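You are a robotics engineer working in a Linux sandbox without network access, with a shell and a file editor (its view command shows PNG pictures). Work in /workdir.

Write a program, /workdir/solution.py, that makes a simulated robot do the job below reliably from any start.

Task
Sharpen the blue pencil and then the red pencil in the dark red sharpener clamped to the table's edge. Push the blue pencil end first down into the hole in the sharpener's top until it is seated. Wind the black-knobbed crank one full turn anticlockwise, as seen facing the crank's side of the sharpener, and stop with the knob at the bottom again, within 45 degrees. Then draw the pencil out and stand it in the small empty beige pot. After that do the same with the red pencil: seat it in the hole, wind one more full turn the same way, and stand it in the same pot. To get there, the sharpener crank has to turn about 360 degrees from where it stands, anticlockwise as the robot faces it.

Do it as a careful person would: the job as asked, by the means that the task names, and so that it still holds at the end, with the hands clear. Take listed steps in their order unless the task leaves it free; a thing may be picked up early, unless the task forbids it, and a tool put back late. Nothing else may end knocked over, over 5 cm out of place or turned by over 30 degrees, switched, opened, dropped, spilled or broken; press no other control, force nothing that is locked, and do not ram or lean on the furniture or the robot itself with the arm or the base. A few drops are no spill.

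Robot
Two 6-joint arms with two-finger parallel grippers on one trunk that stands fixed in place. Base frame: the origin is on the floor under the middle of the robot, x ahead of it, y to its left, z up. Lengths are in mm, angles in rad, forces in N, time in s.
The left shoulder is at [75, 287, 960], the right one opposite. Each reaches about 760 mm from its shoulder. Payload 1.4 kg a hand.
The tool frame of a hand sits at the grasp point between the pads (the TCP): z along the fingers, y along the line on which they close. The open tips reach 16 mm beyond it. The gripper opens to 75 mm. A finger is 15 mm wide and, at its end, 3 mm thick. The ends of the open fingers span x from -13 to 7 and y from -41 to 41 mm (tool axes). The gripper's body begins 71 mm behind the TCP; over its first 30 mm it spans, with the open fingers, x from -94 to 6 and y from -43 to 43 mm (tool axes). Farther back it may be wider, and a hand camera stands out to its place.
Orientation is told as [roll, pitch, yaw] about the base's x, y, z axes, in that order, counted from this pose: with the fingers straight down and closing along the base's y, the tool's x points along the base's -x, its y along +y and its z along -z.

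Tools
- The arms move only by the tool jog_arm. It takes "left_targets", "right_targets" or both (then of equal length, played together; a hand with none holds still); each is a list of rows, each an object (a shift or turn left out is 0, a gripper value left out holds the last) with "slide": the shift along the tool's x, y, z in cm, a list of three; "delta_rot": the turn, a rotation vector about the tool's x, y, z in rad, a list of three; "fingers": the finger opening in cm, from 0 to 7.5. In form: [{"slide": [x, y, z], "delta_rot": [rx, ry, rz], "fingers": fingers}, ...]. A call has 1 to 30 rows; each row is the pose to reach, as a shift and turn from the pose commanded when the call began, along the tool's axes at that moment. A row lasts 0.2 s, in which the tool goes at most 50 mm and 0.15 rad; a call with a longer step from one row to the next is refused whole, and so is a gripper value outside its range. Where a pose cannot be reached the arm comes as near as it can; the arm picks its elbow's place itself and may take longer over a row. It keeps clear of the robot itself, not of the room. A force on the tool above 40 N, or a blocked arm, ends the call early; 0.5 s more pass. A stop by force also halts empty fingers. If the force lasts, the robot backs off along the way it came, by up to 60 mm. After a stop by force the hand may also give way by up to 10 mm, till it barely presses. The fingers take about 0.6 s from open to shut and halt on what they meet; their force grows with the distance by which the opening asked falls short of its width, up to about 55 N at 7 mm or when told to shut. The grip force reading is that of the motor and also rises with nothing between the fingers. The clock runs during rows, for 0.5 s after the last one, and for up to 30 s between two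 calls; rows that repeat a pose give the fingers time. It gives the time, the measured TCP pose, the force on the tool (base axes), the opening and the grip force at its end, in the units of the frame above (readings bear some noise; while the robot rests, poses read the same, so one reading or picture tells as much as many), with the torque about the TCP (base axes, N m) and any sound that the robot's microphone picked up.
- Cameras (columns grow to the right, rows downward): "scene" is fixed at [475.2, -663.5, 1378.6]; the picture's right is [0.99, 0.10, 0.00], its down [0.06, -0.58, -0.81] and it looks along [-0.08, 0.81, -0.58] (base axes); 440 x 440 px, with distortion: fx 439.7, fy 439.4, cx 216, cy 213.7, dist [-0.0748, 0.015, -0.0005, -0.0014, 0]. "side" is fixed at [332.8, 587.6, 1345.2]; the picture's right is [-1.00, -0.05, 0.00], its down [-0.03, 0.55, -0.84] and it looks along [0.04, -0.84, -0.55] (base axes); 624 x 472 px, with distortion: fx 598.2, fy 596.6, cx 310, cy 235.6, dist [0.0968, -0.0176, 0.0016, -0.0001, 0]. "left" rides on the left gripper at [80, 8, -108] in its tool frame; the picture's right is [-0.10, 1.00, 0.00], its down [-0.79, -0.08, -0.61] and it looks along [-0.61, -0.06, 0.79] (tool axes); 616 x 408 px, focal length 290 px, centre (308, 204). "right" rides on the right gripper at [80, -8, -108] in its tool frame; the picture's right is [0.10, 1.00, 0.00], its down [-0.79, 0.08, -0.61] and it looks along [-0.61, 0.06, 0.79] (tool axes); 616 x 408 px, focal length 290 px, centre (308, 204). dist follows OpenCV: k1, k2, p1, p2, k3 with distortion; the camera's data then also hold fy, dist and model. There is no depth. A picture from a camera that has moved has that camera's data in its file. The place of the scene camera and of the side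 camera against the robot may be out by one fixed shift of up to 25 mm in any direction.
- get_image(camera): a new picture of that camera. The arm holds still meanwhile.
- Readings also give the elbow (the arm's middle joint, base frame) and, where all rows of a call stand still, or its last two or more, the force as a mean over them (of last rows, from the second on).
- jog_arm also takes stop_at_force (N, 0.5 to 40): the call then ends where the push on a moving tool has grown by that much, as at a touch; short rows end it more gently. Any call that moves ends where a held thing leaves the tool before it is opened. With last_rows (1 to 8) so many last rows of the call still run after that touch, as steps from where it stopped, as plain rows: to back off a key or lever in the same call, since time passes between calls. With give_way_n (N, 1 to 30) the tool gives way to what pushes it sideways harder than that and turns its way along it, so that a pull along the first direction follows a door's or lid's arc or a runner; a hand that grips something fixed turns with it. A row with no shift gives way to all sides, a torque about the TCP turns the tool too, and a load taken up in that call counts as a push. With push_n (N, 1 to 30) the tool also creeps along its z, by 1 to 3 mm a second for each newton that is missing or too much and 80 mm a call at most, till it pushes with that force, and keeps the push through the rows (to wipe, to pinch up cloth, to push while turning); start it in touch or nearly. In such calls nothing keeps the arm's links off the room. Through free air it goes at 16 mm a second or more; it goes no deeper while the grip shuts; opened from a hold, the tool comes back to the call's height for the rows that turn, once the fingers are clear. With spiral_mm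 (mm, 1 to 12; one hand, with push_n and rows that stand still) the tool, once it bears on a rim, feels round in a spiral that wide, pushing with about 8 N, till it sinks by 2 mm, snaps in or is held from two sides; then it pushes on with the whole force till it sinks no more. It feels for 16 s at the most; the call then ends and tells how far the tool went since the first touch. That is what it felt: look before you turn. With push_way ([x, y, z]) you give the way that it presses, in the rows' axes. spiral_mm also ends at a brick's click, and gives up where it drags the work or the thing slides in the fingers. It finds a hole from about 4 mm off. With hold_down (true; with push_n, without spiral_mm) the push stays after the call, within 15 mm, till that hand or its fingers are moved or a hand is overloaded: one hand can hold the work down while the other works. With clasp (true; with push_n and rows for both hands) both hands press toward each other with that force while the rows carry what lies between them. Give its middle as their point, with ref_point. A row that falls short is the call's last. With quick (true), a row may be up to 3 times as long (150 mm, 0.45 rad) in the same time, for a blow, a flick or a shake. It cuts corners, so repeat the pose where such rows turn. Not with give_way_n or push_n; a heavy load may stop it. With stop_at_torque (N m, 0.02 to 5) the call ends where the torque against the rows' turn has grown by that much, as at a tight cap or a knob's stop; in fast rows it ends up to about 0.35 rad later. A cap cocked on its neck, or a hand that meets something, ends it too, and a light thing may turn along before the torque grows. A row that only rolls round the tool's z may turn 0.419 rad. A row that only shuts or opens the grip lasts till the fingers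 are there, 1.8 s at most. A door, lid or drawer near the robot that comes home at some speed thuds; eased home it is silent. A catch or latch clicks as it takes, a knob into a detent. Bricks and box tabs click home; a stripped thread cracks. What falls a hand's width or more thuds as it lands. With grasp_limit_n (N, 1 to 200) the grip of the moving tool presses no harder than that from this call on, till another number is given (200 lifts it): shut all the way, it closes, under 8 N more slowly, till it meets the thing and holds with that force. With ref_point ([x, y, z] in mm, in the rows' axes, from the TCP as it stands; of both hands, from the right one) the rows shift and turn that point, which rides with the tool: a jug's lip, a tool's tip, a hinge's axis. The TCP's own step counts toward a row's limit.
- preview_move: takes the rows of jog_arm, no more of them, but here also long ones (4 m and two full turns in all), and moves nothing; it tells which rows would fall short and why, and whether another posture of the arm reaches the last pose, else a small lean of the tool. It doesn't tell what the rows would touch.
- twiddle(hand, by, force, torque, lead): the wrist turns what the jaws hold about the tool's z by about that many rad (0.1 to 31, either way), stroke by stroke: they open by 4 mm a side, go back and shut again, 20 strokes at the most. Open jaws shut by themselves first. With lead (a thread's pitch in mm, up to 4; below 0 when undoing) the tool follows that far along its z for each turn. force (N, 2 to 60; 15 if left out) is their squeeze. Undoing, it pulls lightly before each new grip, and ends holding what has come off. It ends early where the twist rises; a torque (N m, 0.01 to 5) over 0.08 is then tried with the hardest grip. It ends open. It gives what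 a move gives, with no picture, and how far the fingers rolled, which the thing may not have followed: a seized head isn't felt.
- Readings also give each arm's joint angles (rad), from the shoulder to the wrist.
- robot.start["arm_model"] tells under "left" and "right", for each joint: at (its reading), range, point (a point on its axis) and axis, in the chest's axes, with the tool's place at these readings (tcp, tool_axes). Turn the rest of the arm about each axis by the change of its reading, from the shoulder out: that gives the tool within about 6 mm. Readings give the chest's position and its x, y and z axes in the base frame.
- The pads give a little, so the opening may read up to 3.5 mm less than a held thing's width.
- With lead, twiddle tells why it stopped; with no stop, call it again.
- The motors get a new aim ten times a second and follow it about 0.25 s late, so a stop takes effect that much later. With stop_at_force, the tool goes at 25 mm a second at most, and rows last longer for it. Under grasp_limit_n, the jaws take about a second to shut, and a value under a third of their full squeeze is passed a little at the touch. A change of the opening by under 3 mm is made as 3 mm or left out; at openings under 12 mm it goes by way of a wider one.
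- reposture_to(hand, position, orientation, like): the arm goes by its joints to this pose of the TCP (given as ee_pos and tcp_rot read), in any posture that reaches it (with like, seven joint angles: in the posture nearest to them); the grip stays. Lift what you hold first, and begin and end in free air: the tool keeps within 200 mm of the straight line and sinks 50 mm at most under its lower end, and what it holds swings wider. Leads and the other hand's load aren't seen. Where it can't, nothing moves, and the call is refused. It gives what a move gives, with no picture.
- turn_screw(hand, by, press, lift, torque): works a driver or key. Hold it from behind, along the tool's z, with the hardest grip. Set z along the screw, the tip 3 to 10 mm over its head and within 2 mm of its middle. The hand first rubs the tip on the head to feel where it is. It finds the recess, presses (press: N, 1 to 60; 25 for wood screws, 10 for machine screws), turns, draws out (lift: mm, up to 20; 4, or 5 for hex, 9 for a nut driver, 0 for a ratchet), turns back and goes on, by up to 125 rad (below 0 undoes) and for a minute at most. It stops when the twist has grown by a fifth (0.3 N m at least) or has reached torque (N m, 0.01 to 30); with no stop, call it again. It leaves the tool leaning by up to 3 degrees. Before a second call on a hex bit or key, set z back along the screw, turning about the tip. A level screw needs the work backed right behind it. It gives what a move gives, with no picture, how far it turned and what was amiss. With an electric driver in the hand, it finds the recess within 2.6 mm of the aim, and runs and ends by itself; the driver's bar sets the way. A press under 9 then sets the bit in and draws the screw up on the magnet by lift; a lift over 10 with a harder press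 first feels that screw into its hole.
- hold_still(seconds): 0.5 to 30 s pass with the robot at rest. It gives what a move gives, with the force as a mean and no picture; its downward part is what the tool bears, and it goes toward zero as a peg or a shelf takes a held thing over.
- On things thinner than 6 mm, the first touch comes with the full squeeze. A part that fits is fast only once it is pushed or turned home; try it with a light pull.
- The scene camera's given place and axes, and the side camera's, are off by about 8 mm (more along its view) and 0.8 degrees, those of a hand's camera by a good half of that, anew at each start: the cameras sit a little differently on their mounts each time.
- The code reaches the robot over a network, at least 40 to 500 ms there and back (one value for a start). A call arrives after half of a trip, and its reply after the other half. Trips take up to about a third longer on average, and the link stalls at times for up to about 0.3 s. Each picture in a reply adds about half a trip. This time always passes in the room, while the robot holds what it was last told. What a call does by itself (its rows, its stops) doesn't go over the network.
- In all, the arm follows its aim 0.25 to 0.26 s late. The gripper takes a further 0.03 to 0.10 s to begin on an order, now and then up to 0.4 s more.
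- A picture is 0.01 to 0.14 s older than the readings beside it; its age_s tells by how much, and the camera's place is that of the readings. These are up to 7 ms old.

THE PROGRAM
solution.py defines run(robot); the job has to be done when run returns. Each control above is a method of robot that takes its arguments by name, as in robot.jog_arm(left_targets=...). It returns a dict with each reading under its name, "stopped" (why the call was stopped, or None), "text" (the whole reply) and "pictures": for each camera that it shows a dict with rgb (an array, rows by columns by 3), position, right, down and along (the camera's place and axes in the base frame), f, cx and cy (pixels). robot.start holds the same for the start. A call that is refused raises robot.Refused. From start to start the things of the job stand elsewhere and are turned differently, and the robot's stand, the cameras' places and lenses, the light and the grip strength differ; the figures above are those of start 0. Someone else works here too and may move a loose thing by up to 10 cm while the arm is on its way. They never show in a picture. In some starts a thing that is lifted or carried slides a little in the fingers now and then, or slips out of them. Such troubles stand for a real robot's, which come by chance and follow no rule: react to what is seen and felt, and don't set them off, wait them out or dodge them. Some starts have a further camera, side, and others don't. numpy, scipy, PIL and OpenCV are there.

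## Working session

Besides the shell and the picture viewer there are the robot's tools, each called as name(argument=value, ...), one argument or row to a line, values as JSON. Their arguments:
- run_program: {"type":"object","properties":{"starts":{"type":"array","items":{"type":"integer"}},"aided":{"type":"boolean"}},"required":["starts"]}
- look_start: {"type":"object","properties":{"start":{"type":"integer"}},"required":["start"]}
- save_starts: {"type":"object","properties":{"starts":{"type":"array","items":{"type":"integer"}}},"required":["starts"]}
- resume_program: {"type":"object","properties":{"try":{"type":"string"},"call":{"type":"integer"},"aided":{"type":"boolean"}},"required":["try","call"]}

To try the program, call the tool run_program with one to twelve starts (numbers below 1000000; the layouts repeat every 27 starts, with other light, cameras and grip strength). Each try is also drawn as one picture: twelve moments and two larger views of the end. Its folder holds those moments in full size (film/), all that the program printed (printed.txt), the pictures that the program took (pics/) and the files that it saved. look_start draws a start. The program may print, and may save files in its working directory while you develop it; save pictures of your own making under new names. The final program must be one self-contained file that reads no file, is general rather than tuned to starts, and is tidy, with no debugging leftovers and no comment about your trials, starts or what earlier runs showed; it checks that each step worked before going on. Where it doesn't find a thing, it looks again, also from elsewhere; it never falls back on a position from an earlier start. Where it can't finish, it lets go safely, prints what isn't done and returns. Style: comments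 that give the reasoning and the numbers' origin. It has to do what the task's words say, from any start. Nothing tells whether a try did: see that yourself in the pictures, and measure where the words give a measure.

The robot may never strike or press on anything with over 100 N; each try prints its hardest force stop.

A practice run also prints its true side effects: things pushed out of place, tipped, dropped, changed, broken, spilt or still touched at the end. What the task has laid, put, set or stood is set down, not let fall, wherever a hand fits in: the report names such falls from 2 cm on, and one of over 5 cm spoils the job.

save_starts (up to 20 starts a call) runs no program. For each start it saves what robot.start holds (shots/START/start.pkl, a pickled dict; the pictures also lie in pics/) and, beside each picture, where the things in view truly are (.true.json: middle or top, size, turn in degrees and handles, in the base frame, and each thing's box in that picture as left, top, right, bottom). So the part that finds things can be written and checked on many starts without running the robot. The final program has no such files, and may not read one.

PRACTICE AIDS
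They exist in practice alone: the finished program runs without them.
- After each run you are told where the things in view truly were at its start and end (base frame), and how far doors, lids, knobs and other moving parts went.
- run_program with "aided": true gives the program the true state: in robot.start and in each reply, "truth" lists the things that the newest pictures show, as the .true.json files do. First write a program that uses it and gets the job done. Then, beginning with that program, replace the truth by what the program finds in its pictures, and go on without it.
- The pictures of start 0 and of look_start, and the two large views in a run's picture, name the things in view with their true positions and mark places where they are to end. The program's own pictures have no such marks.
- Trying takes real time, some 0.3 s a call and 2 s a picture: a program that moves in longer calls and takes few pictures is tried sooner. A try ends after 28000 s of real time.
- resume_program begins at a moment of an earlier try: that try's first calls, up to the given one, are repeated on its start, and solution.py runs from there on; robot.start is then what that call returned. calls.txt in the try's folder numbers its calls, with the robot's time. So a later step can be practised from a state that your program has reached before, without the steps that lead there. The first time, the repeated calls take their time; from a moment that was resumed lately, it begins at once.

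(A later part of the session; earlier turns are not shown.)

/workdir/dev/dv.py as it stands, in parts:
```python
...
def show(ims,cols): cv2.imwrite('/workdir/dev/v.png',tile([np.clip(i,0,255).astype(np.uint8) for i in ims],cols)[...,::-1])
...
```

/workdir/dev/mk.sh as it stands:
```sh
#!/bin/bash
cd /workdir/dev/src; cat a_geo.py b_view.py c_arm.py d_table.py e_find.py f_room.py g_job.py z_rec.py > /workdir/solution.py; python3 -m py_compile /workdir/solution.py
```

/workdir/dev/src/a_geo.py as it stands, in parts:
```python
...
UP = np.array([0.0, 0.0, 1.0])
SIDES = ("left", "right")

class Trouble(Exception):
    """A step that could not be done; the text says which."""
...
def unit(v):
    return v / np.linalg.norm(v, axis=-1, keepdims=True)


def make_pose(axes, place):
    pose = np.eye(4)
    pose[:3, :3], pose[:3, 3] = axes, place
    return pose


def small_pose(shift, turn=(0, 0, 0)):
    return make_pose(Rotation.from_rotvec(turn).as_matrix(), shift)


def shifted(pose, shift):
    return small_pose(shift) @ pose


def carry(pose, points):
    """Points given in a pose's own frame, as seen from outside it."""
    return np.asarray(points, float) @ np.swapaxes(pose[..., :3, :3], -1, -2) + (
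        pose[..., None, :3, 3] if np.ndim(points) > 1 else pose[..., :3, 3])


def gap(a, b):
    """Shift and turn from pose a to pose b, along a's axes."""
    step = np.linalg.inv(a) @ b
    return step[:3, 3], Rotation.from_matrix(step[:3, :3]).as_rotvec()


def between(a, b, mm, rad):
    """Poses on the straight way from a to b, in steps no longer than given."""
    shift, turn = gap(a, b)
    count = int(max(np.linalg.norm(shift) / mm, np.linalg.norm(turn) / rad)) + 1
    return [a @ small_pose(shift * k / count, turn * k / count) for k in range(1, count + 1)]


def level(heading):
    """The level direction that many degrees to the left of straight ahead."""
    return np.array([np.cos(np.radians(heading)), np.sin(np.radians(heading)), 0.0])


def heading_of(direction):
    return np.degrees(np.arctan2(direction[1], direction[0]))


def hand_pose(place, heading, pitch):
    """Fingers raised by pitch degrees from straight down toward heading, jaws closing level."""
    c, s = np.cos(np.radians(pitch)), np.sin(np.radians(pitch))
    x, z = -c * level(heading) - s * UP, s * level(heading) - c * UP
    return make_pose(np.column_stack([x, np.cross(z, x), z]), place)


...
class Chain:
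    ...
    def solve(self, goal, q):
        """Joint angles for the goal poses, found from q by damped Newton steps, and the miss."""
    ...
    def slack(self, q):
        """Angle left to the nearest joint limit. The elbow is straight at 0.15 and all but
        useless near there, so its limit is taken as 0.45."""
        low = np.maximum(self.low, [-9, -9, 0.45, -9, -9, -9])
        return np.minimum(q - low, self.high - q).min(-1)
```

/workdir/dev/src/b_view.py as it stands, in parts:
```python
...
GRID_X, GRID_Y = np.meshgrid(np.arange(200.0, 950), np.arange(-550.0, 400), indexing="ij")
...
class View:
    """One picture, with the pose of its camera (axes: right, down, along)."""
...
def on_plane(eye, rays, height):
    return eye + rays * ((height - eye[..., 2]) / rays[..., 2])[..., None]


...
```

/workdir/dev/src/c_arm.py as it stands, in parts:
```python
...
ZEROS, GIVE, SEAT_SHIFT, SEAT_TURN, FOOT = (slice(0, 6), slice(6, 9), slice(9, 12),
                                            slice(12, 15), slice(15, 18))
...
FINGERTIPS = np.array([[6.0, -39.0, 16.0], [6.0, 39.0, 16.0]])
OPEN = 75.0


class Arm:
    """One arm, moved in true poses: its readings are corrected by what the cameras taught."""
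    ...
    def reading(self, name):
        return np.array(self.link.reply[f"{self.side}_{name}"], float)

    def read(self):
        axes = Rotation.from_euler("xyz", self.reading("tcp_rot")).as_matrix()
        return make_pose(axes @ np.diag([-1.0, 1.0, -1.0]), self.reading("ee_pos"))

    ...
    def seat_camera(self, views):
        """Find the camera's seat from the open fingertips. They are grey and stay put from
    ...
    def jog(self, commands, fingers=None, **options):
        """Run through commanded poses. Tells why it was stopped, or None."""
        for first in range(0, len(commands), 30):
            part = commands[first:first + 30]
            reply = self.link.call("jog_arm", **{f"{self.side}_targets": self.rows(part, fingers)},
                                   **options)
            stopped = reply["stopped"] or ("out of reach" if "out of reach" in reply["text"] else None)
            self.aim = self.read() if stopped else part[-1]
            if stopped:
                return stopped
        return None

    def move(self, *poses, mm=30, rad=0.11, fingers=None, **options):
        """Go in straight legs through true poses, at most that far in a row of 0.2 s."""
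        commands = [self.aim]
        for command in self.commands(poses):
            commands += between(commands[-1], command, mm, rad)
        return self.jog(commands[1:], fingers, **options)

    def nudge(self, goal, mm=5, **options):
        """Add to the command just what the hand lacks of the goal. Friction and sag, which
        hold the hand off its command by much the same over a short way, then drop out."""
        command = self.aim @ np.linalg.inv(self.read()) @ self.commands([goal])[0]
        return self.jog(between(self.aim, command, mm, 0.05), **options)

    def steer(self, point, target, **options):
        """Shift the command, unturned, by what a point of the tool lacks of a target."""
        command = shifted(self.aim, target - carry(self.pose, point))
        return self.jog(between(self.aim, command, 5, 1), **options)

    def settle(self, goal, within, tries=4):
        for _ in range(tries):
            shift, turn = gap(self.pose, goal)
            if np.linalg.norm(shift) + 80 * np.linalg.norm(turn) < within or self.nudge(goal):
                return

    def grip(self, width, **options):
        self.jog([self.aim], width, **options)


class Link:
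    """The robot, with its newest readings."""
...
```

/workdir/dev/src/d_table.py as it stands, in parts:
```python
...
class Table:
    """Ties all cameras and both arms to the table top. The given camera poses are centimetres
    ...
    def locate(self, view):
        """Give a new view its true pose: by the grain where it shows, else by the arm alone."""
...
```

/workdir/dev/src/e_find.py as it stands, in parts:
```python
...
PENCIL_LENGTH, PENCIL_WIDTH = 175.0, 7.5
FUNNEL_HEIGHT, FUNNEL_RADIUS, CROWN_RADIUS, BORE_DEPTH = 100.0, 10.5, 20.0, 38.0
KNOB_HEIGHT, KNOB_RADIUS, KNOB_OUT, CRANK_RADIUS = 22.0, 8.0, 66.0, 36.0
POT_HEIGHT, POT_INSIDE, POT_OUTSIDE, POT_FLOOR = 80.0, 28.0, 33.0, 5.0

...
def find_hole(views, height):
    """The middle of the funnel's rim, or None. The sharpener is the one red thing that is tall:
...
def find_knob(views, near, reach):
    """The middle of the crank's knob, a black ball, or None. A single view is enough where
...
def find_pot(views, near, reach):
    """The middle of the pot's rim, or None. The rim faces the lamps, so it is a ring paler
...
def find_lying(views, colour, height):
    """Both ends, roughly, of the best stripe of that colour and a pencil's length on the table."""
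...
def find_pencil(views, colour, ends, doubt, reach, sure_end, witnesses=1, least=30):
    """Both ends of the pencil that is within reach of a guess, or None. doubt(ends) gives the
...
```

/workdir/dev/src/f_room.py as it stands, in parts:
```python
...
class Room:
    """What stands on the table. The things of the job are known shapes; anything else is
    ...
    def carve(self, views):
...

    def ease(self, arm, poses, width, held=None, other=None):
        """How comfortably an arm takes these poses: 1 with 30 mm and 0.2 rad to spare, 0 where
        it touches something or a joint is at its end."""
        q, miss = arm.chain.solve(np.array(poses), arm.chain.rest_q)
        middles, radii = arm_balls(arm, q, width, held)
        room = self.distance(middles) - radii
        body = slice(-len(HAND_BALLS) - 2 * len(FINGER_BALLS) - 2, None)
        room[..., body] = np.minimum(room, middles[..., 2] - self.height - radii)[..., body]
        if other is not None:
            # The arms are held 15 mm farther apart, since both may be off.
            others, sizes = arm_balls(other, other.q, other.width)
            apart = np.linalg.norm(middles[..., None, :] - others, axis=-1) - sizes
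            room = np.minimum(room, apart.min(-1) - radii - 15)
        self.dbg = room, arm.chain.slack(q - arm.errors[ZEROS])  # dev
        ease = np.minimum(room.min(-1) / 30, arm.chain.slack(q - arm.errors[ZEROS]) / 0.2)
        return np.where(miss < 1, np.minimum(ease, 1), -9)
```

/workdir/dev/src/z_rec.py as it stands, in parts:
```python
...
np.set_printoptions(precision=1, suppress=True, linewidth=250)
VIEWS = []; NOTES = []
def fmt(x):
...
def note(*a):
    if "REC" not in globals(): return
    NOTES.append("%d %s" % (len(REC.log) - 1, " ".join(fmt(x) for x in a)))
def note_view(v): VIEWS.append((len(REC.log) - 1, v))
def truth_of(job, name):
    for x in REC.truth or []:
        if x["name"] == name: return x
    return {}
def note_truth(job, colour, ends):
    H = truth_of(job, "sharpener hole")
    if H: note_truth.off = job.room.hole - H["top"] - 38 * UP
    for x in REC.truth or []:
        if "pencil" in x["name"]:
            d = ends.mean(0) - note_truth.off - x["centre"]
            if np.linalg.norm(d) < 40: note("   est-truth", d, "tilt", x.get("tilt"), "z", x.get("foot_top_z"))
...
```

```bash
cd /workdir/dev/src
python3 - <<'E'
s=open('c_arm.py').read()
s=s.replace('''OPEN = 75.0
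''','''OPEN = 75.0
EMPTY = 3.0     # mm: shut jaws read less only with nothing in them, as the pads give 3.5 at most
''')
s=s.replace('''            self.aim = self.read() if stopped else part[-1]
            if stopped:
''','''            self.aim = self.read() if stopped else part[-1]
            if self.held is not None and self.width < EMPTY:
                self.held = None
                raise Trouble("the pencil slipped out of the fingers")
            if stopped:
''')
open('c_arm.py','w').write(s)
s=open('e_find.py').read()
s=s.replace("80.0, 28.0, 33.0, 5.0","80.0, 28.0, 33.0, 6.0")
open('e_find.py','w').write(s)
s=open('f_room.py').read()
s=s.replace('''    def ease(self, arm, poses, width, held=None, other=None):
        """How comfortably an arm takes these poses: 1 with 30 mm and 0.2 rad to spare, 0 where
        it touches something or a joint is at its end."""''','''    def ease(self, arm, poses, width, held=None, other=None, spare=0.2):
        """How comfortably an arm takes these poses: 1 with 30 mm of room and that many rad to
        spare in every joint, 0 where it touches something or a joint is at its end."""''')
s=s.replace("arm.chain.slack(q - arm.errors[ZEROS]) / 0.2)","arm.chain.slack(q - arm.errors[ZEROS]) / spare)")
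open('f_room.py','w').write(s)
E
cat > g_job.py <<'E'
# ---------------------------------------------------------------- the job

# Hand poses (place, heading, pitch), 250 mm above the table, that show its near part from all
# sides. Two stops do as a rule; the others are for what those leave unseen.
SURVEY = [{"left": ([370, 130, 1000], -25, 20), "right": ([370, -130, 1000], 25, 20)},
          {"left": ([480, 200, 1000], -75, 25), "right": ([490, -150, 1020], -10, 28)},
          {"left": ([330, 170, 1020], -50, 0), "right": ([450, -260, 1040], 60, 20)},
          {"left": ([420, 230, 1040], -10, 15), "right": ([300, -100, 1010], -15, 0)}]
# Where an idle hand waits, out of the other's way and with the work in view.
ASIDE = {"left": ([360, 260, 1020], -45, 15), "right": ([360, -270, 1020], 35, 15)}
# Each hand likes to come from its own side, so that the other can look on at a right angle.
OWN_HEADING = {"left": -45, "right": 45}
HEADINGS = np.arange(-120.0, 121, 10)
HOVER = 60.0        # mm short of a grip, from where the hand's camera sees 150 mm round it
NARROW = 24.0       # mm: an opening that takes a pencil with 8 mm to spare on either side
WIDE = 40.0         # mm: the opening for a standing pencil, whose top is free to sway
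PAD = np.array([-3.0, 0.0, 2.0])    # the middle of the pads (tool axes)
STROKE = 60.0       # degrees of crank for one grip: the wrist can roll about 90 there
POT_DEPTH = POT_HEIGHT - POT_FLOOR


def bring(held, tip, way, heading):
    """The hand's pose that puts a held pencil's lower end at tip and points it along way."""
    own = unit(held[1] - held[0])
    axes = hand_pose(np.zeros(3), heading, np.degrees(np.arctan2(-own[0], -own[2])))[:3, :3]
    turn = np.cross(axes @ own, way)
    turn *= np.arctan2(np.linalg.norm(turn), axes @ own @ way) / (np.linalg.norm(turn) + 1e-9)
    axes = Rotation.from_rotvec(turn).as_matrix() @ axes
    return make_pose(axes, tip - axes @ held[0])


def in_hand(pose, ends):
    return carry(np.linalg.inv(pose), ends)


def backed(pose, mm):
    return pose @ small_pose([0, 0, -mm])


def upright(mouth, depth):
    return mouth + np.outer([-depth, PENCIL_LENGTH - depth], UP)


def off_middle(ends, mouth):
    """By how much (x, y) an upright pencil's line passes the middle of a level opening."""
    return (on_plane(ends[0], ends[1] - ends[0], mouth[2]) - mouth)[:2]


def inside(ends, mouth, radius, depth):
    """Whether a pencil goes through an opening and ends at least that far below it."""
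    return bool(ends[1, 2] > mouth[2] and ends[0, 2] < mouth[2] - depth
                and np.linalg.norm(off_middle(ends, mouth)) < radius)


class Job:
    def __init__(self, robot):
        self.robot, self.link = robot, Link(robot)
        self.arms = {side: Arm(self.link, side) for side in SIDES}
        self.fixed = [name for name in robot.start["pictures"] if name not in SIDES]
        self.table = self.room = None
        self.angle = 0.0        # degrees that the crank has been wound
        self.sharp = []         # the colours that have had their turn
        self.potted = []        # those that were last seen standing in the pot after it

    def other(self, arm):
        return self.arms[SIDES[arm.side == "left"]]

    # ---- looking

    def view(self, name, data):
        view = View(name, data)
        if name in SIDES:
            view.q = self.arms[name].q
        if self.table:
            self.table.locate(view)
        note_view(view)
        return view

    def look(self, *names):
        return [self.view(name, self.robot.get_image(camera=name)["pictures"][name])
                for name in names]

    def survey(self):
        views = [self.view(name, data) for name, data in self.robot.start["pictures"].items()]
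        for stop in SURVEY:
            for side in SIDES:
                self.arms[side].move(hand_pose(*stop[side]))
            views += self.look(*SIDES)
            if stop is not SURVEY[0]:
                try:
                    return self.map_room(views)
                except Trouble as why:
                    print(f"Looking again: {why}.")
        raise Trouble("the things of the job were not found")

    def map_room(self, views):
        if self.table is None:
            for side in SIDES:
                self.arms[side].seat_camera([view for view in views if view.name == side])
            self.table = Table(views, self.arms)
        height = self.table.height
        hole = find_hole(views, height)
        pot = find_pot(views, np.array([GRID_X.mean(), GRID_Y.mean(), height + POT_HEIGHT]),
                       (330, 430, 4))
        if hole is None or pot is None:
            raise Trouble("the sharpener or the pot was not seen")
        # The crank faces the robot, give or take 30 degrees, with its knob at the bottom.
        knob = find_knob(views, hole + [-KNOB_OUT, 0, KNOB_HEIGHT - FUNNEL_HEIGHT], (12, 35, 9))
        pencils = {colour: self.see_lying(colour, views) for colour in COLOURS}
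        if knob is None or any(ends is None for ends in pencils.values()):
            raise Trouble("the crank's knob or a pencil was not seen")
        self.room = Room(views, height, hole, knob, pot, pencils)
        note("survey", height, hole, knob - hole, pot, pencils)

    def see_lying(self, colour, views):
        guess = find_lying(views, colour, self.table.height)
        return find_pencil(views, colour, guess, lambda ends: ends[:, 2] - guess[:, 2], 15, 1,
                           witnesses=2, least=0.7 * PENCIL_LENGTH)

    def see_standing(self, colour, views, mouth, depth, play):
        """The pencil that stands with that much play (mm) in an opening, or None."""
        def doubt(ends):
            return np.concatenate([off_middle(ends, mouth) / play,
                                   (ends[1] - mouth)[:2] / (4 * play)])

        ends = upright(mouth, depth)
        for reach in (15 + 2.5 * play, 10):
            ends = find_pencil(views, colour, ends, doubt, reach, 1, witnesses=2)
            if ends is None:
                return None
        note("standing", ends[0] - mouth, off_middle(ends, mouth), ends[1] - mouth)
        note_truth(self, colour, ends)
        return ends if inside(ends, mouth, play + 5, 5) else None

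    def see_in_hole(self, colour, views):
        return self.see_standing(colour, views, self.room.hole, BORE_DEPTH, 2)

    def see_in_pot(self, colour, views):
        return self.see_standing(colour, views, self.room.pot, POT_DEPTH,
                                 POT_INSIDE - PENCIL_WIDTH / 2)

    def see_pot(self, views):
        """Find the pot anew, since someone may have moved it by 100 mm. Tells how far it went,
        or None if it doesn't show."""
        pot = find_pot(views, self.room.pot, (110, 110, 0))
        if pot is None:
            return None
        moved, self.room.pot = pot - self.room.pot, pot
        for ends in self.room.pencils.values():
            ends += moved * inside(ends, pot - moved, POT_OUTSIDE, 0)
        note("pot", moved)
        return np.linalg.norm(moved)

    def see_held(self, arm, colour, views, reach, sure_end=0):
        """Measure the pencil in a hand. It lies between the pads, but may have slid and swung.
        Tells how far its lower end is from where it was thought to be, or None."""
        pose, held = arm.pose, arm.held

        def doubt(ends):
            ends = in_hand(pose, ends)
            swing = (ends - held)[:, [0, 2]] / [[30], [15]]
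            return np.concatenate([ends[:, 1] / [6, 3], swing.ravel()])

        for within in (reach, 70):
            ends = find_pencil(views, colour, carry(pose, held), doubt, within, sure_end)
            if ends is not None:
                arm.held = in_hand(pose, ends)
                note("held", (arm.held - held).ravel(), "tip", ends[0], "top", ends[1] - ends[0])
                note_truth(self, colour, ends)
                return np.linalg.norm(arm.held[0] - held[0])
        return None

    def search(self, colour):
        """Find a pencil that isn't where it was, from more and more sides. Till then the hands
        keep off the sharpener's top, where it may be standing."""
        pencils, views = self.room.pencils, []
        pencils[colour] = upright(self.room.hole, BORE_DEPTH)
        try:
            for stop in [ASIDE] + SURVEY:
                # The hand that is farther from the work goes first, and so makes room.
                for arm in sorted(self.arms.values(), key=lambda arm: -arm.pose[2, 3]):
                    self.travel(arm, hand_pose(*stop[arm.side]), OPEN)
                views += self.look(*SIDES) + (self.look(*self.fixed) if stop is ASIDE else [])
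                self.see_pot(views)
                for see in (self.see_in_hole, self.see_in_pot, self.see_lying):
                    ends = see(colour, views)
                    if ends is not None:
                        self.room.carve(views)
                        note("found", see.__name__, ends.ravel())
                        return ends
        finally:
            del pencils[colour]
        raise Trouble(f"the {colour} pencil was not found")

    # ---- moving about

    def travel(self, arm, goal, fingers=None):
        """Take a hand to a pose through free air, by the first way that has room to spare. The
        fingers are kept narrow on the way: they shut at its start and open at its end."""
        start, width = arm.pose, min(arm.width, fingers or OPEN)

        def over(first, last, rise):
            height = min(first[2, 3], last[2, 3]) + rise
            return [shifted(pose, UP * max(0, height - pose[2, 3])) for pose in (first, last)]

        out, aside = backed(start, 50), hand_pose(*ASIDE[arm.side])
        routes = [[goal]] + [over(start, goal, rise) + [goal] for rise in (50, 100, 160, 220)]
        routes += [[out] + over(out, goal, rise) + [goal] for rise in (0, 60, 130)]
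        routes += [[first, aside, last, goal] for first, last in
                   (over(start, goal, 60), over(start, goal, 150), (out, backed(goal, 50)))]
        eases = []
        for route in routes:
            poses = [start]
            for pose in route:
                poses += between(poses[-1], pose, 15, 0.1)
            ease = self.room.ease(arm, poses, width, arm.held, self.other(arm), spare=0.08)
            # 24 mm of room are asked, but near its ends a route can't be roomier than they are.
            steps = 0.25 * np.arange(len(poses))
            asked = np.minimum(0.8, np.minimum(ease[0] + steps, ease[-1] + steps[::-1]) - 0.25)
            eases.append(np.min(ease - asked))
            k = np.argmin(ease - asked); WORST.append((k, len(poses), self.room.dbg[0][k].min(), self.room.dbg[0][k].argmin(), self.room.dbg[1][k]))  # dev
            if eases[-1] >= 0:
                break
        note("travel", arm.side, np.array(eases) * 10, "ends", ease[0], ease[-1], WORST[np.argmax(eases) - len(eases)])
        if max(eases) < -0.6:
            raise Trouble(f"the {arm.side} hand found no free way")
        stopped = arm.move(*routes[np.argmax(eases)], fingers=fingers and width)
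        if stopped:
            raise Trouble(f"the {arm.side} hand was stopped on its way")
        if fingers and fingers > width + 3:
            arm.grip(fingers)

    def step_aside(self, arm):
        aside = hand_pose(*ASIDE[arm.side])
        if np.linalg.norm(gap(arm.pose, aside)[0]) > 25:
            self.travel(arm, aside)

    def watch(self, arm, target, heading):
        """Place an empty hand so that what stands at target shows between its open fingers,
        looking as nearly along heading as it can."""
        poses, scores = [], []
        for turn, back in itertools.product(HEADINGS, (100, 140, 190, 260)):
            poses.append(hand_pose(target - back * level(turn) + (0.6 * back + 35) * UP, turn, 35))
            scores.append(-abs(turn - heading) / 80 - back / 400)
        ease = self.room.ease(arm, poses, OPEN, other=self.other(arm))
        best = np.argmax(scores + 3 * np.minimum(ease, 0.8))
        note("watch", arm.side, heading, heading_of(poses[best][:3, 2]), ease[best])
        self.travel(arm, poses[best], OPEN)

    # ---- planning

    def way_in(self, arm, held, to_pot):
        """The best way for a hand to leave a held pencil in the pot or else the sharpener: its
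        merit, its ease, and the pencil's lower end, its direction and the hand's heading."""
        room = self.room
        if to_pot:
            # Set down 10 mm off the middle and leaning 8 degrees the same way, a pencil is
            # 4 mm from the rim, and has all but no way to topple when it is let go.
            lines = [(room.pot - POT_DEPTH * UP + 10 * level(turn), unit(UP + 0.14 * level(turn)))
                     for turn in range(0, 360, 45)]
            width, rise = WIDE, POT_DEPTH + 45
        else:
            lines, width, rise = [(room.hole - BORE_DEPTH * UP, UP)], NARROW, BORE_DEPTH + 55
        ways = [(tip, way, heading) for tip, way in lines for heading in HEADINGS]
        poses = np.array([bring(held, *way) for way in ways])
        ease = room.ease(arm, [poses, shifted(poses, rise * UP), backed(poses, HOVER)], width).min(0)
        tips, leans, headings = map(np.array, zip(*ways))
        # A pencil that leans away from the robot leaves room for the next, which keeps off it.
        merit = ease - abs(headings - OWN_HEADING[arm.side]) / 200 + leans[:, 0]
        paths = tips[:, None] + np.linspace(0, PENCIL_LENGTH, 30)[:, None] * leans[:, None]
        for ends in room.pencils.values():
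            apart = cKDTree(np.linspace(ends[0], ends[1], 60)).query(paths)[0].min(1)
            merit += np.minimum(apart - 2 * PENCIL_WIDTH, 0) / 8
        best = np.argmax(merit)
        return merit[best], ease[best], ways[best]

    def choose_grip(self, colour, grips, width):
        """Of grips on a pencil, each as (grasp, pose on the way there, pencil in the hand,
        liking), the one that serves best both here and where the pencil is due next."""
        grasps, nears, holds, likes = map(np.array, zip(*grips))
        headings = heading_of(np.cross(grasps[:, :3, 1], UP).T)
        plans = []
        for arm in self.arms.values():
            taking = self.room.ease(arm, [grasps, nears, shifted(grasps, HOVER * UP)], width).min(0)
            liking = likes - abs(headings - OWN_HEADING[arm.side]) / 800
            tried = set()       # many grips leave the pencil alike in the hand: the best will do
            for i in np.argsort(-taking - liking):
                hold = tuple(np.round(holds[i, :, ::2].ravel()))
                if hold not in tried and len(tried) < 20:
                    tried.add(hold)
                    merit, leaving, _ = self.way_in(arm, holds[i], colour in self.sharp)
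                    least = min(taking[i], leaving)
                    score = least + (taking[i] + leaving) / 4 + liking[i] + merit - leaving
                    plans.append((least > 0, score, least, arm, grasps[i], holds[i]))
            note("plan", arm.side, *[x for x in max([p for p in plans if p[3] is arm], key=lambda p: p[:2]) if np.shape(x) in ((), (2, 3)) and x is not arm])
        possible, _, _, *plan = max(plans, key=lambda plan: plan[:2])
        if not possible:
            raise Trouble(f"no hand can get at the {colour} pencil")
        return plan

    # ---- taking a pencil

    def grips_lying(self, ends):
        """The end that is to go down points to the camera's side: only so can the wrist raise
        it. The fingers stay 30 mm or more above the sharpener's mouth, and 20 below the top."""
        for lean, roll, length, (tip, top) in itertools.product(
                (-20, -10, 0, 10, 20), (-8, 0, 8), (70, 85, 100, 115, 135, 155), (ends, ends[::-1])):
            way = unit((top - tip) * [1, 1, 0])
            pose = (small_pose(np.zeros(3), np.radians(roll) * way)
                    @ hand_pose(np.zeros(3), heading_of(way), -lean))
            # The lowest corner of the fingertips, 20 mm wide and 16 mm out, meets the table.
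            corners = carry(pose, list(itertools.product((-13, 7), (-10, 10), (16,))))
            pose[:3, 3] = tip + length * way - corners.mean(0)
            pose[2, 3] = self.table.height - corners[:, 2].min()
            like = -abs(lean - 5) / 100 - abs(roll) / 25 - abs(length - 105) / 150
            yield pose, shifted(pose, HOVER / 2 * UP), in_hand(pose, [tip, top]), like

    def grips_standing(self, ends):
        """35 mm below the top: high above the pot's rim, with some length left to slide."""
        for pitch, heading in itertools.product((15, 30, 45, 60, 75), HEADINGS):
            held = PAD + np.outer([35 - PENCIL_LENGTH, 35], hand_pose(np.zeros(3), 0, pitch)[2, :3])
            pose = bring(held, ends[0], unit(ends[1] - ends[0]), heading)
            yield pose, backed(pose, HOVER), held, -abs(pitch - 35) / 200

    def close_on(self, arm, colour, ends, out):
        """Shut the jaws on a pencil and take it out of its place by that shift."""
        arm.grip(0)
        start = arm.pose
        note("grip", arm.width, arm.reading("grasp_force"), in_hand(start, ends).ravel())
        if not EMPTY < arm.width < PENCIL_WIDTH + 2:
            arm.grip(NARROW)
            arm.move(backed(start, HOVER), mm=12)
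            raise Trouble(f"the fingers missed the {colour} pencil")
        arm.held = in_hand(start, ends) * [1, 0, 1]
        arm.move(shifted(start, out), mm=10)

    def pick(self, colour):
        """Take a pencil that lies on the table."""
        ends = self.room.pencils.pop(colour)
        arm, grasp, held = self.choose_grip(colour, self.grips_lying(ends), NARROW)
        self.step_aside(self.other(arm))
        self.travel(arm, shifted(grasp, HOVER * UP), NARROW)
        for rise in (20, 8):
            guess = carry(grasp, held)
            ends = find_pencil(self.look(arm.side), colour, guess,
                               lambda ends: ends[:, 2] - guess[:, 2], 20, 1)
            if ends is None or np.abs(ends - guess).max() > 15:
                arm.move(shifted(grasp, HOVER * UP), mm=15)
                raise Trouble(f"the {colour} pencil is not where it lay")
            note("relook", rise, (ends - guess).ravel(), gap(grasp, arm.pose)[0])
            turn = np.radians(heading_of(ends[1] - ends[0]) - heading_of(guess[1] - guess[0]))
            grasp = (small_pose(ends.mean(0) * [1, 1, 0], turn * UP)
                     @ shifted(grasp, -guess.mean(0) * [1, 1, 0]))
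            arm.nudge(shifted(grasp, rise * UP), mm=12)
        # The last aim is 3 mm into the table, which the soft arm takes as a touch of a newton.
        for rise in (2, -3):
            arm.steer(np.zeros(3), grasp[:3, 3] + rise * UP, fingers=18)
        note("down", arm.pose[:3, 3] - grasp[:3, 3], arm.reading("wrist_force"))
        self.close_on(arm, colour, ends, HOVER * UP)

    def draw(self, colour):
        """Take a pencil that stands in the sharpener or the pot, and draw it out along itself."""
        guess = self.room.pencils.pop(colour)
        arm, grasp, _ = self.choose_grip(colour, self.grips_standing(guess), WIDE)
        self.room.pencils[colour] = guess       # an obstacle on the way there
        self.step_aside(self.other(arm))
        self.travel(arm, backed(grasp, HOVER), WIDE)
        del self.room.pencils[colour]
        ends = find_pencil(self.look(*SIDES, *self.fixed), colour, guess,
                           lambda ends: ((ends - guess) / [[2], [8]]).ravel(), 20, 1)
        if ends is None:
            raise Trouble(f"the {colour} pencil is not where it stood")
        note("draw", (ends - guess).ravel(), heading_of(grasp[:3, 2]))
        way = unit(ends[1] - ends[0])
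        ends -= way * (way @ (ends[0] - guess[0]))      # it still rests on the same floor
        grasp = shifted(grasp, [0.2, 0.8] @ (ends - guess))
        arm.nudge(backed(grasp, 30), mm=12)
        arm.nudge(backed(grasp, 12), mm=8)
        arm.settle(grasp, 3, 2)
        self.close_on(arm, colour, ends, way * (self.room.hole[2] + 45 - ends[0, 2]))

    # ---- leaving a pencil

    def lower(self, arm, spot, rises):
        """Take the held pencil's lower end down over a spot. Each step makes up for what the
        last one lacked; as the joints all keep their direction, that tracks to a millimetre."""
        for rise in rises:
            stopped = arm.steer(arm.held[0], spot + rise * UP)
            off = carry(arm.pose, arm.held[0]) - spot - rise * UP
            note("   down", rise, off, arm.reading("wrist_force"), arm.width)
            if stopped or off[2] > 14:
                raise Trouble("the pencil did not go down freely")

    def hover(self, arm, colour, to_pot, place, rise):
        """Bring a held pencil that high above its place, and measure it there, and the pot if
        it is bound for that. The other hand looks on from two sides, or more if need be."""
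        tip, way, heading = place
        watcher, mouth = self.other(arm), self.room.pot if to_pot else self.room.hole
        self.step_aside(watcher)
        self.travel(arm, bring(arm.held, tip + rise * UP, way, heading))
        views = []
        for angle in (110, 55, 85, 25):
            self.watch(watcher, mouth, heading + (angle if watcher.side == "right" else -angle))
            views += self.look(watcher.side)
            if len(views) > 1:
                every = views + self.look(*self.fixed)
                slid = self.see_held(arm, colour, every, 30)
                moved = self.see_pot(every) if to_pot else 0
                if slid is None or moved is None:
                    continue
                if slid > 25 or moved > 5:
                    raise Trouble("the pot has been moved" if moved > 5 else
                                  f"the {colour} pencil has shifted in the fingers")
                return
        raise Trouble(f"the {colour} pencil was not seen over its place")

    def let_go(self, arm, colour, width, see):
        """Open the hand, draw it back and see that the pencil stands."""
        arm.held = None
        arm.grip(width)
        arm.move(backed(arm.pose, HOVER), mm=12)
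        ends = see(colour, self.look(*SIDES, *self.fixed))
        if ends is None:
            raise Trouble(f"the {colour} pencil was not seen where it was left")
        self.room.pencils[colour] = ends

    def seat(self, arm, colour, place):
        """Push the held pencil down the sharpener's hole."""
        hole, cameras = self.room.hole, [self.other(arm).side] + self.fixed
        self.hover(arm, colour, False, place, BORE_DEPTH + 55)
        arm.nudge(bring(arm.held, hole + 34 * UP, *place[1:]))
        for rises in ((26, 20), (15, 11)):
            self.lower(arm, hole, rises)
            slid = self.see_held(arm, colour, self.look(*cameras), 10)
            if slid is None or slid > 6:
                raise Trouble(f"the {colour} pencil has shifted in the fingers")
        self.lower(arm, hole, (7, 3, -1, -6, -14, -22))
        slid = self.see_held(arm, colour, self.look(*cameras), 20, sure_end=1)
        if slid is None or not inside(carry(arm.pose, arm.held), hole, 6, 10):
            raise Trouble(f"the {colour} pencil missed the hole")
        # Two aims 6 mm past the bore's floor press the pencil home with a few newtons. Half of
        # that is taken back, so that the hand doesn't spring when it opens.
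        self.lower(arm, hole, (-30, -BORE_DEPTH, -BORE_DEPTH - 6, -BORE_DEPTH - 6))
        arm.steer(arm.held[0], carry(arm.pose, arm.held[0]) + 5 * UP)
        self.let_go(arm, colour, NARROW, self.see_in_hole)

    def stand_in_pot(self, arm, colour, place):
        """Set the held pencil down on the pot's floor."""
        tip, way, heading = place
        self.hover(arm, colour, True, place, POT_DEPTH + 45)
        arm.nudge(bring(arm.held, tip + (POT_DEPTH + 25) * UP, way, heading))
        self.lower(arm, tip, (POT_DEPTH + 14, POT_DEPTH + 4, POT_DEPTH - 8, 50, 35))
        views = self.look(*SIDES, *self.fixed)
        self.see_pot(views)
        self.see_held(arm, colour, views, 15, sure_end=1)
        if not inside(carry(arm.pose, arm.held), self.room.pot, POT_INSIDE, 0):
            raise Trouble(f"the {colour} pencil missed the pot")
        self.lower(arm, tip, (20, 10, 3, -2))
        self.let_go(arm, colour, WIDE, self.see_in_pot)

    def lay_down(self, arm):
        """Lay a held pencil on the roomiest patch of table between the robot and the sharpener."""
        poses = [bring(arm.held, [self.room.hole[0] - back, self.room.hole[1] - side,
                                  self.table.height + PENCIL_WIDTH]
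                       - PENCIL_LENGTH / 2 * level(heading), level(heading), heading)
                 for back, side, heading in itertools.product(
                     (40, 80, 120), (60, 100, 140, 180), range(-120, 121, 30))]
        # The fingertips are meant to reach the table, so the room is judged a little above it.
        ease = self.room.ease(arm, shifted(np.array(poses), 15 * UP), NARROW, arm.held)
        if ease.max() < 0:
            raise Trouble("there is no room to lay the pencil down")
        pose = poses[np.argmax(ease)]
        self.step_aside(self.other(arm))
        self.travel(arm, shifted(pose, HOVER * UP))
        for rise in (25, 8, -2):
            arm.nudge(shifted(pose, rise * UP), mm=10)
        arm.held = None
        arm.grip(NARROW)
        arm.move(shifted(pose, HOVER * UP), mm=12)

    def pull_clear(self, arm):
        """Raise an upright pencil until its lower end is above the sharpener and the pot."""
        ends = carry(arm.pose, arm.held)
        lack = self.room.hole[2] + 35 - ends[0, 2]
        if lack > 5 and ends[1, 2] - ends[0, 2] > PENCIL_LENGTH / 2:
            arm.move(shifted(arm.pose, lack * UP), mm=10)

    def leave(self, arm, colour):
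        """Take a held pencil where it is due. If this grip can't, the sharpener or the table
        holds it while the hand takes another."""
        self.pull_clear(arm)
        for to_pot in (True, False) if colour in self.sharp else (False,):
            _, ease, place = self.way_in(arm, arm.held, to_pot)
            note("leave", ease, place)
            if ease > 0:
                return (self.stand_in_pot if to_pot else self.seat)(arm, colour, place)
        self.lay_down(arm)

    # ---- the crank

    def wind(self, goal):
        """Wind the crank to that many degrees. Its knob doesn't spin, and would roll out of the
        pads if the hand kept its attitude. So the hand turns with the crank, stroke by stroke."""
        room = self.room
        axis = unit((room.knob - room.hole) * [1, 1, 0])        # anticlockwise for the robot
        pivot = room.knob + CRANK_RADIUS * UP
        # At 40 degrees of pitch the hand's camera clears the table; with the knob 8 mm beyond
        # the TCP, the fingertips clear the crank's arm.
        attitude = hand_pose(2 * axis, heading_of(-axis), 40) @ small_pose([3, 0, -8])

        def turned(degrees):
            return small_pose(pivot, np.radians(degrees) * axis) @ small_pose(-pivot)

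        def on_knob(knob, roll):
            return small_pose(knob, np.radians(roll) * axis) @ attitude

        def angle_of(knob):
            angle = np.degrees(np.arctan2(np.cross(UP, axis) @ (knob - pivot), pivot[2] - knob[2]))
            return self.angle + (angle - self.angle + 180) % 360 - 180

        # The arm, and the roll at a stroke's start, that keep the joints farthest from their ends.
        def comfort(choice):
            arm, roll = choice
            poses = [on_knob(carry(turned(angle), room.knob), roll + more)
                     for angle in range(0, 360, 45) for more in (0, STROKE)]
            return arm.chain.slack(arm.chain.solve(np.array(poses), arm.chain.rest_q)[0]).min()

        arm, roll = max(itertools.product(self.arms.values(), (-25, -35)), key=comfort)
        note("wind", arm.side, roll, comfort((arm, roll)))
        self.step_aside(self.other(arm))
        knob = carry(turned(self.angle), room.knob)
        self.travel(arm, shifted(backed(on_knob(knob, 0), 50), 20 * UP), 30)
        for _ in range(12):
            arm.move(backed(on_knob(knob, roll), 32), mm=15, rad=0.14)
            for reach in (18, 45):
                seen = find_knob(self.look(arm.side), knob, (0, reach, reach))
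                if seen is not None and abs(np.linalg.norm(seen - pivot) - CRANK_RADIUS) < 8:
                    break
                arm.move(backed(on_knob(knob, roll / 2), 60), mm=15)
            else:
                raise Trouble("the crank's knob was not seen")
            self.angle = angle_of(seen)
            note("knob", self.angle, seen - knob, np.linalg.norm(seen - pivot), truth_of(self, "sharpener crank").get("now"))
            left, strayed, knob = goal - self.angle, np.linalg.norm(seen - knob), seen
            if abs(left) < 12:      # a quarter of what the task allows
                arm.move(shifted(backed(arm.pose, 30), 30 * UP), mm=15)
                return
            grasp = on_knob(knob, roll)
            if strayed > 6 or reach > 18:
                arm.move(backed(grasp, 32), mm=15, rad=0.14)
            arm.nudge(backed(grasp, 14), mm=8)
            arm.settle(grasp, 2.5, 2)
            arm.grip(0)
            hold = in_hand(arm.pose, knob)
            note("   grip", arm.width, hold)
            if abs(arm.width - 2 * KNOB_RADIUS) < 4:
                span = left / np.ceil(abs(left) / (STROKE + 8))
                arm.move(*[turned(span * k / 8) @ grasp for k in range(1, 9)], rad=0.14)
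                note("   stroke", span, angle_of(carry(arm.pose, hold)) - self.angle, arm.width, np.concatenate(gap(turned(span) @ grasp, arm.pose)), arm.reading("wrist_force"), arm.reading("wrist_torque") * 10)
                self.angle = angle_of(carry(arm.pose, hold))
                knob = carry(turned(self.angle), room.knob)
                arm.move(arm.pose)      # so that the hand doesn't spring on when it opens
            arm.grip(30)
            arm.move(backed(arm.pose, 32), mm=10)
        raise Trouble("the crank did not go round")

    # ---- the whole

    def advance(self, colour):
        """Do the step that a pencil is due for, going by where it is."""
        room, sharp = self.room, colour in self.sharp
        for arm in self.arms.values():
            if arm.held is not None:
                return self.leave(arm, colour)
        ends = room.pencils.get(colour)
        if ends is None:
            room.pencils[colour] = self.search(colour)
        elif sharp and inside(ends, room.pot, POT_OUTSIDE, POT_DEPTH - 20):
            self.potted.append(colour)
        elif not sharp and inside(ends, room.hole, FUNNEL_RADIUS, BORE_DEPTH - 10):
            self.wind(360 * (len(self.sharp) + 1))
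            self.sharp.append(colour)
        elif ends[1, 2] - ends[0, 2] > PENCIL_LENGTH / 2:
            self.draw(colour)
        else:
            self.pick(colour)

    def see_through(self, colour):
        """Six steps do a pencil; the rest of the count is for mending what goes wrong."""
        troubles = []
        for _ in range(40):
            try:
                self.advance(colour)
            except Trouble as why:
                note("TROUBLE", why)
                troubles.append(str(why))
                if troubles.count(str(why)) > 4:
                    raise
                print(f"Trying again: {why}.")
            if colour in self.potted:
                return
        raise Trouble(f"the {colour} pencil kept going astray")

    def work(self):
        self.survey()
        for colour in COLOURS:
            self.see_through(colour)
        # With the hands out of the way, see that both pencils still stand in the pot.
        for colour in COLOURS:
            self.potted.remove(colour)
            del self.room.pencils[colour]
            self.see_through(colour)

    def withdraw(self):
        """Lay down whatever is still held, and take both hands away from the work."""
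        for arm in self.arms.values():
            if arm.held is not None:
                self.pull_clear(arm)
                self.lay_down(arm)
        for arm in self.arms.values():
            self.step_aside(arm)


def run(robot):
    job = Job(robot)
    for part in (job.work, job.withdraw):
        try:
            part()
        except Trouble as why:
            print(f"Stopped: {why}.")
        if job.room is None:
            break
    for colour in COLOURS:
        print(f"The {colour} pencil is {'' if colour in job.sharp else 'NOT '}sharpened and "
              f"{'stands' if colour in job.potted else 'does NOT stand'} in the pot.")


E
sed -i 's/^SIDES = ("left", "right")/SIDES = ("left", "right")\nCOLOURS = ("blue", "red")       # in the order of the task/' a_geo.py
sed -i 's/^VIEWS = \[\]; NOTES = \[\]/VIEWS = []; NOTES = []; WORST = []/' z_rec.py
cd ..; ./mk.sh
```

```text
(no output)
```

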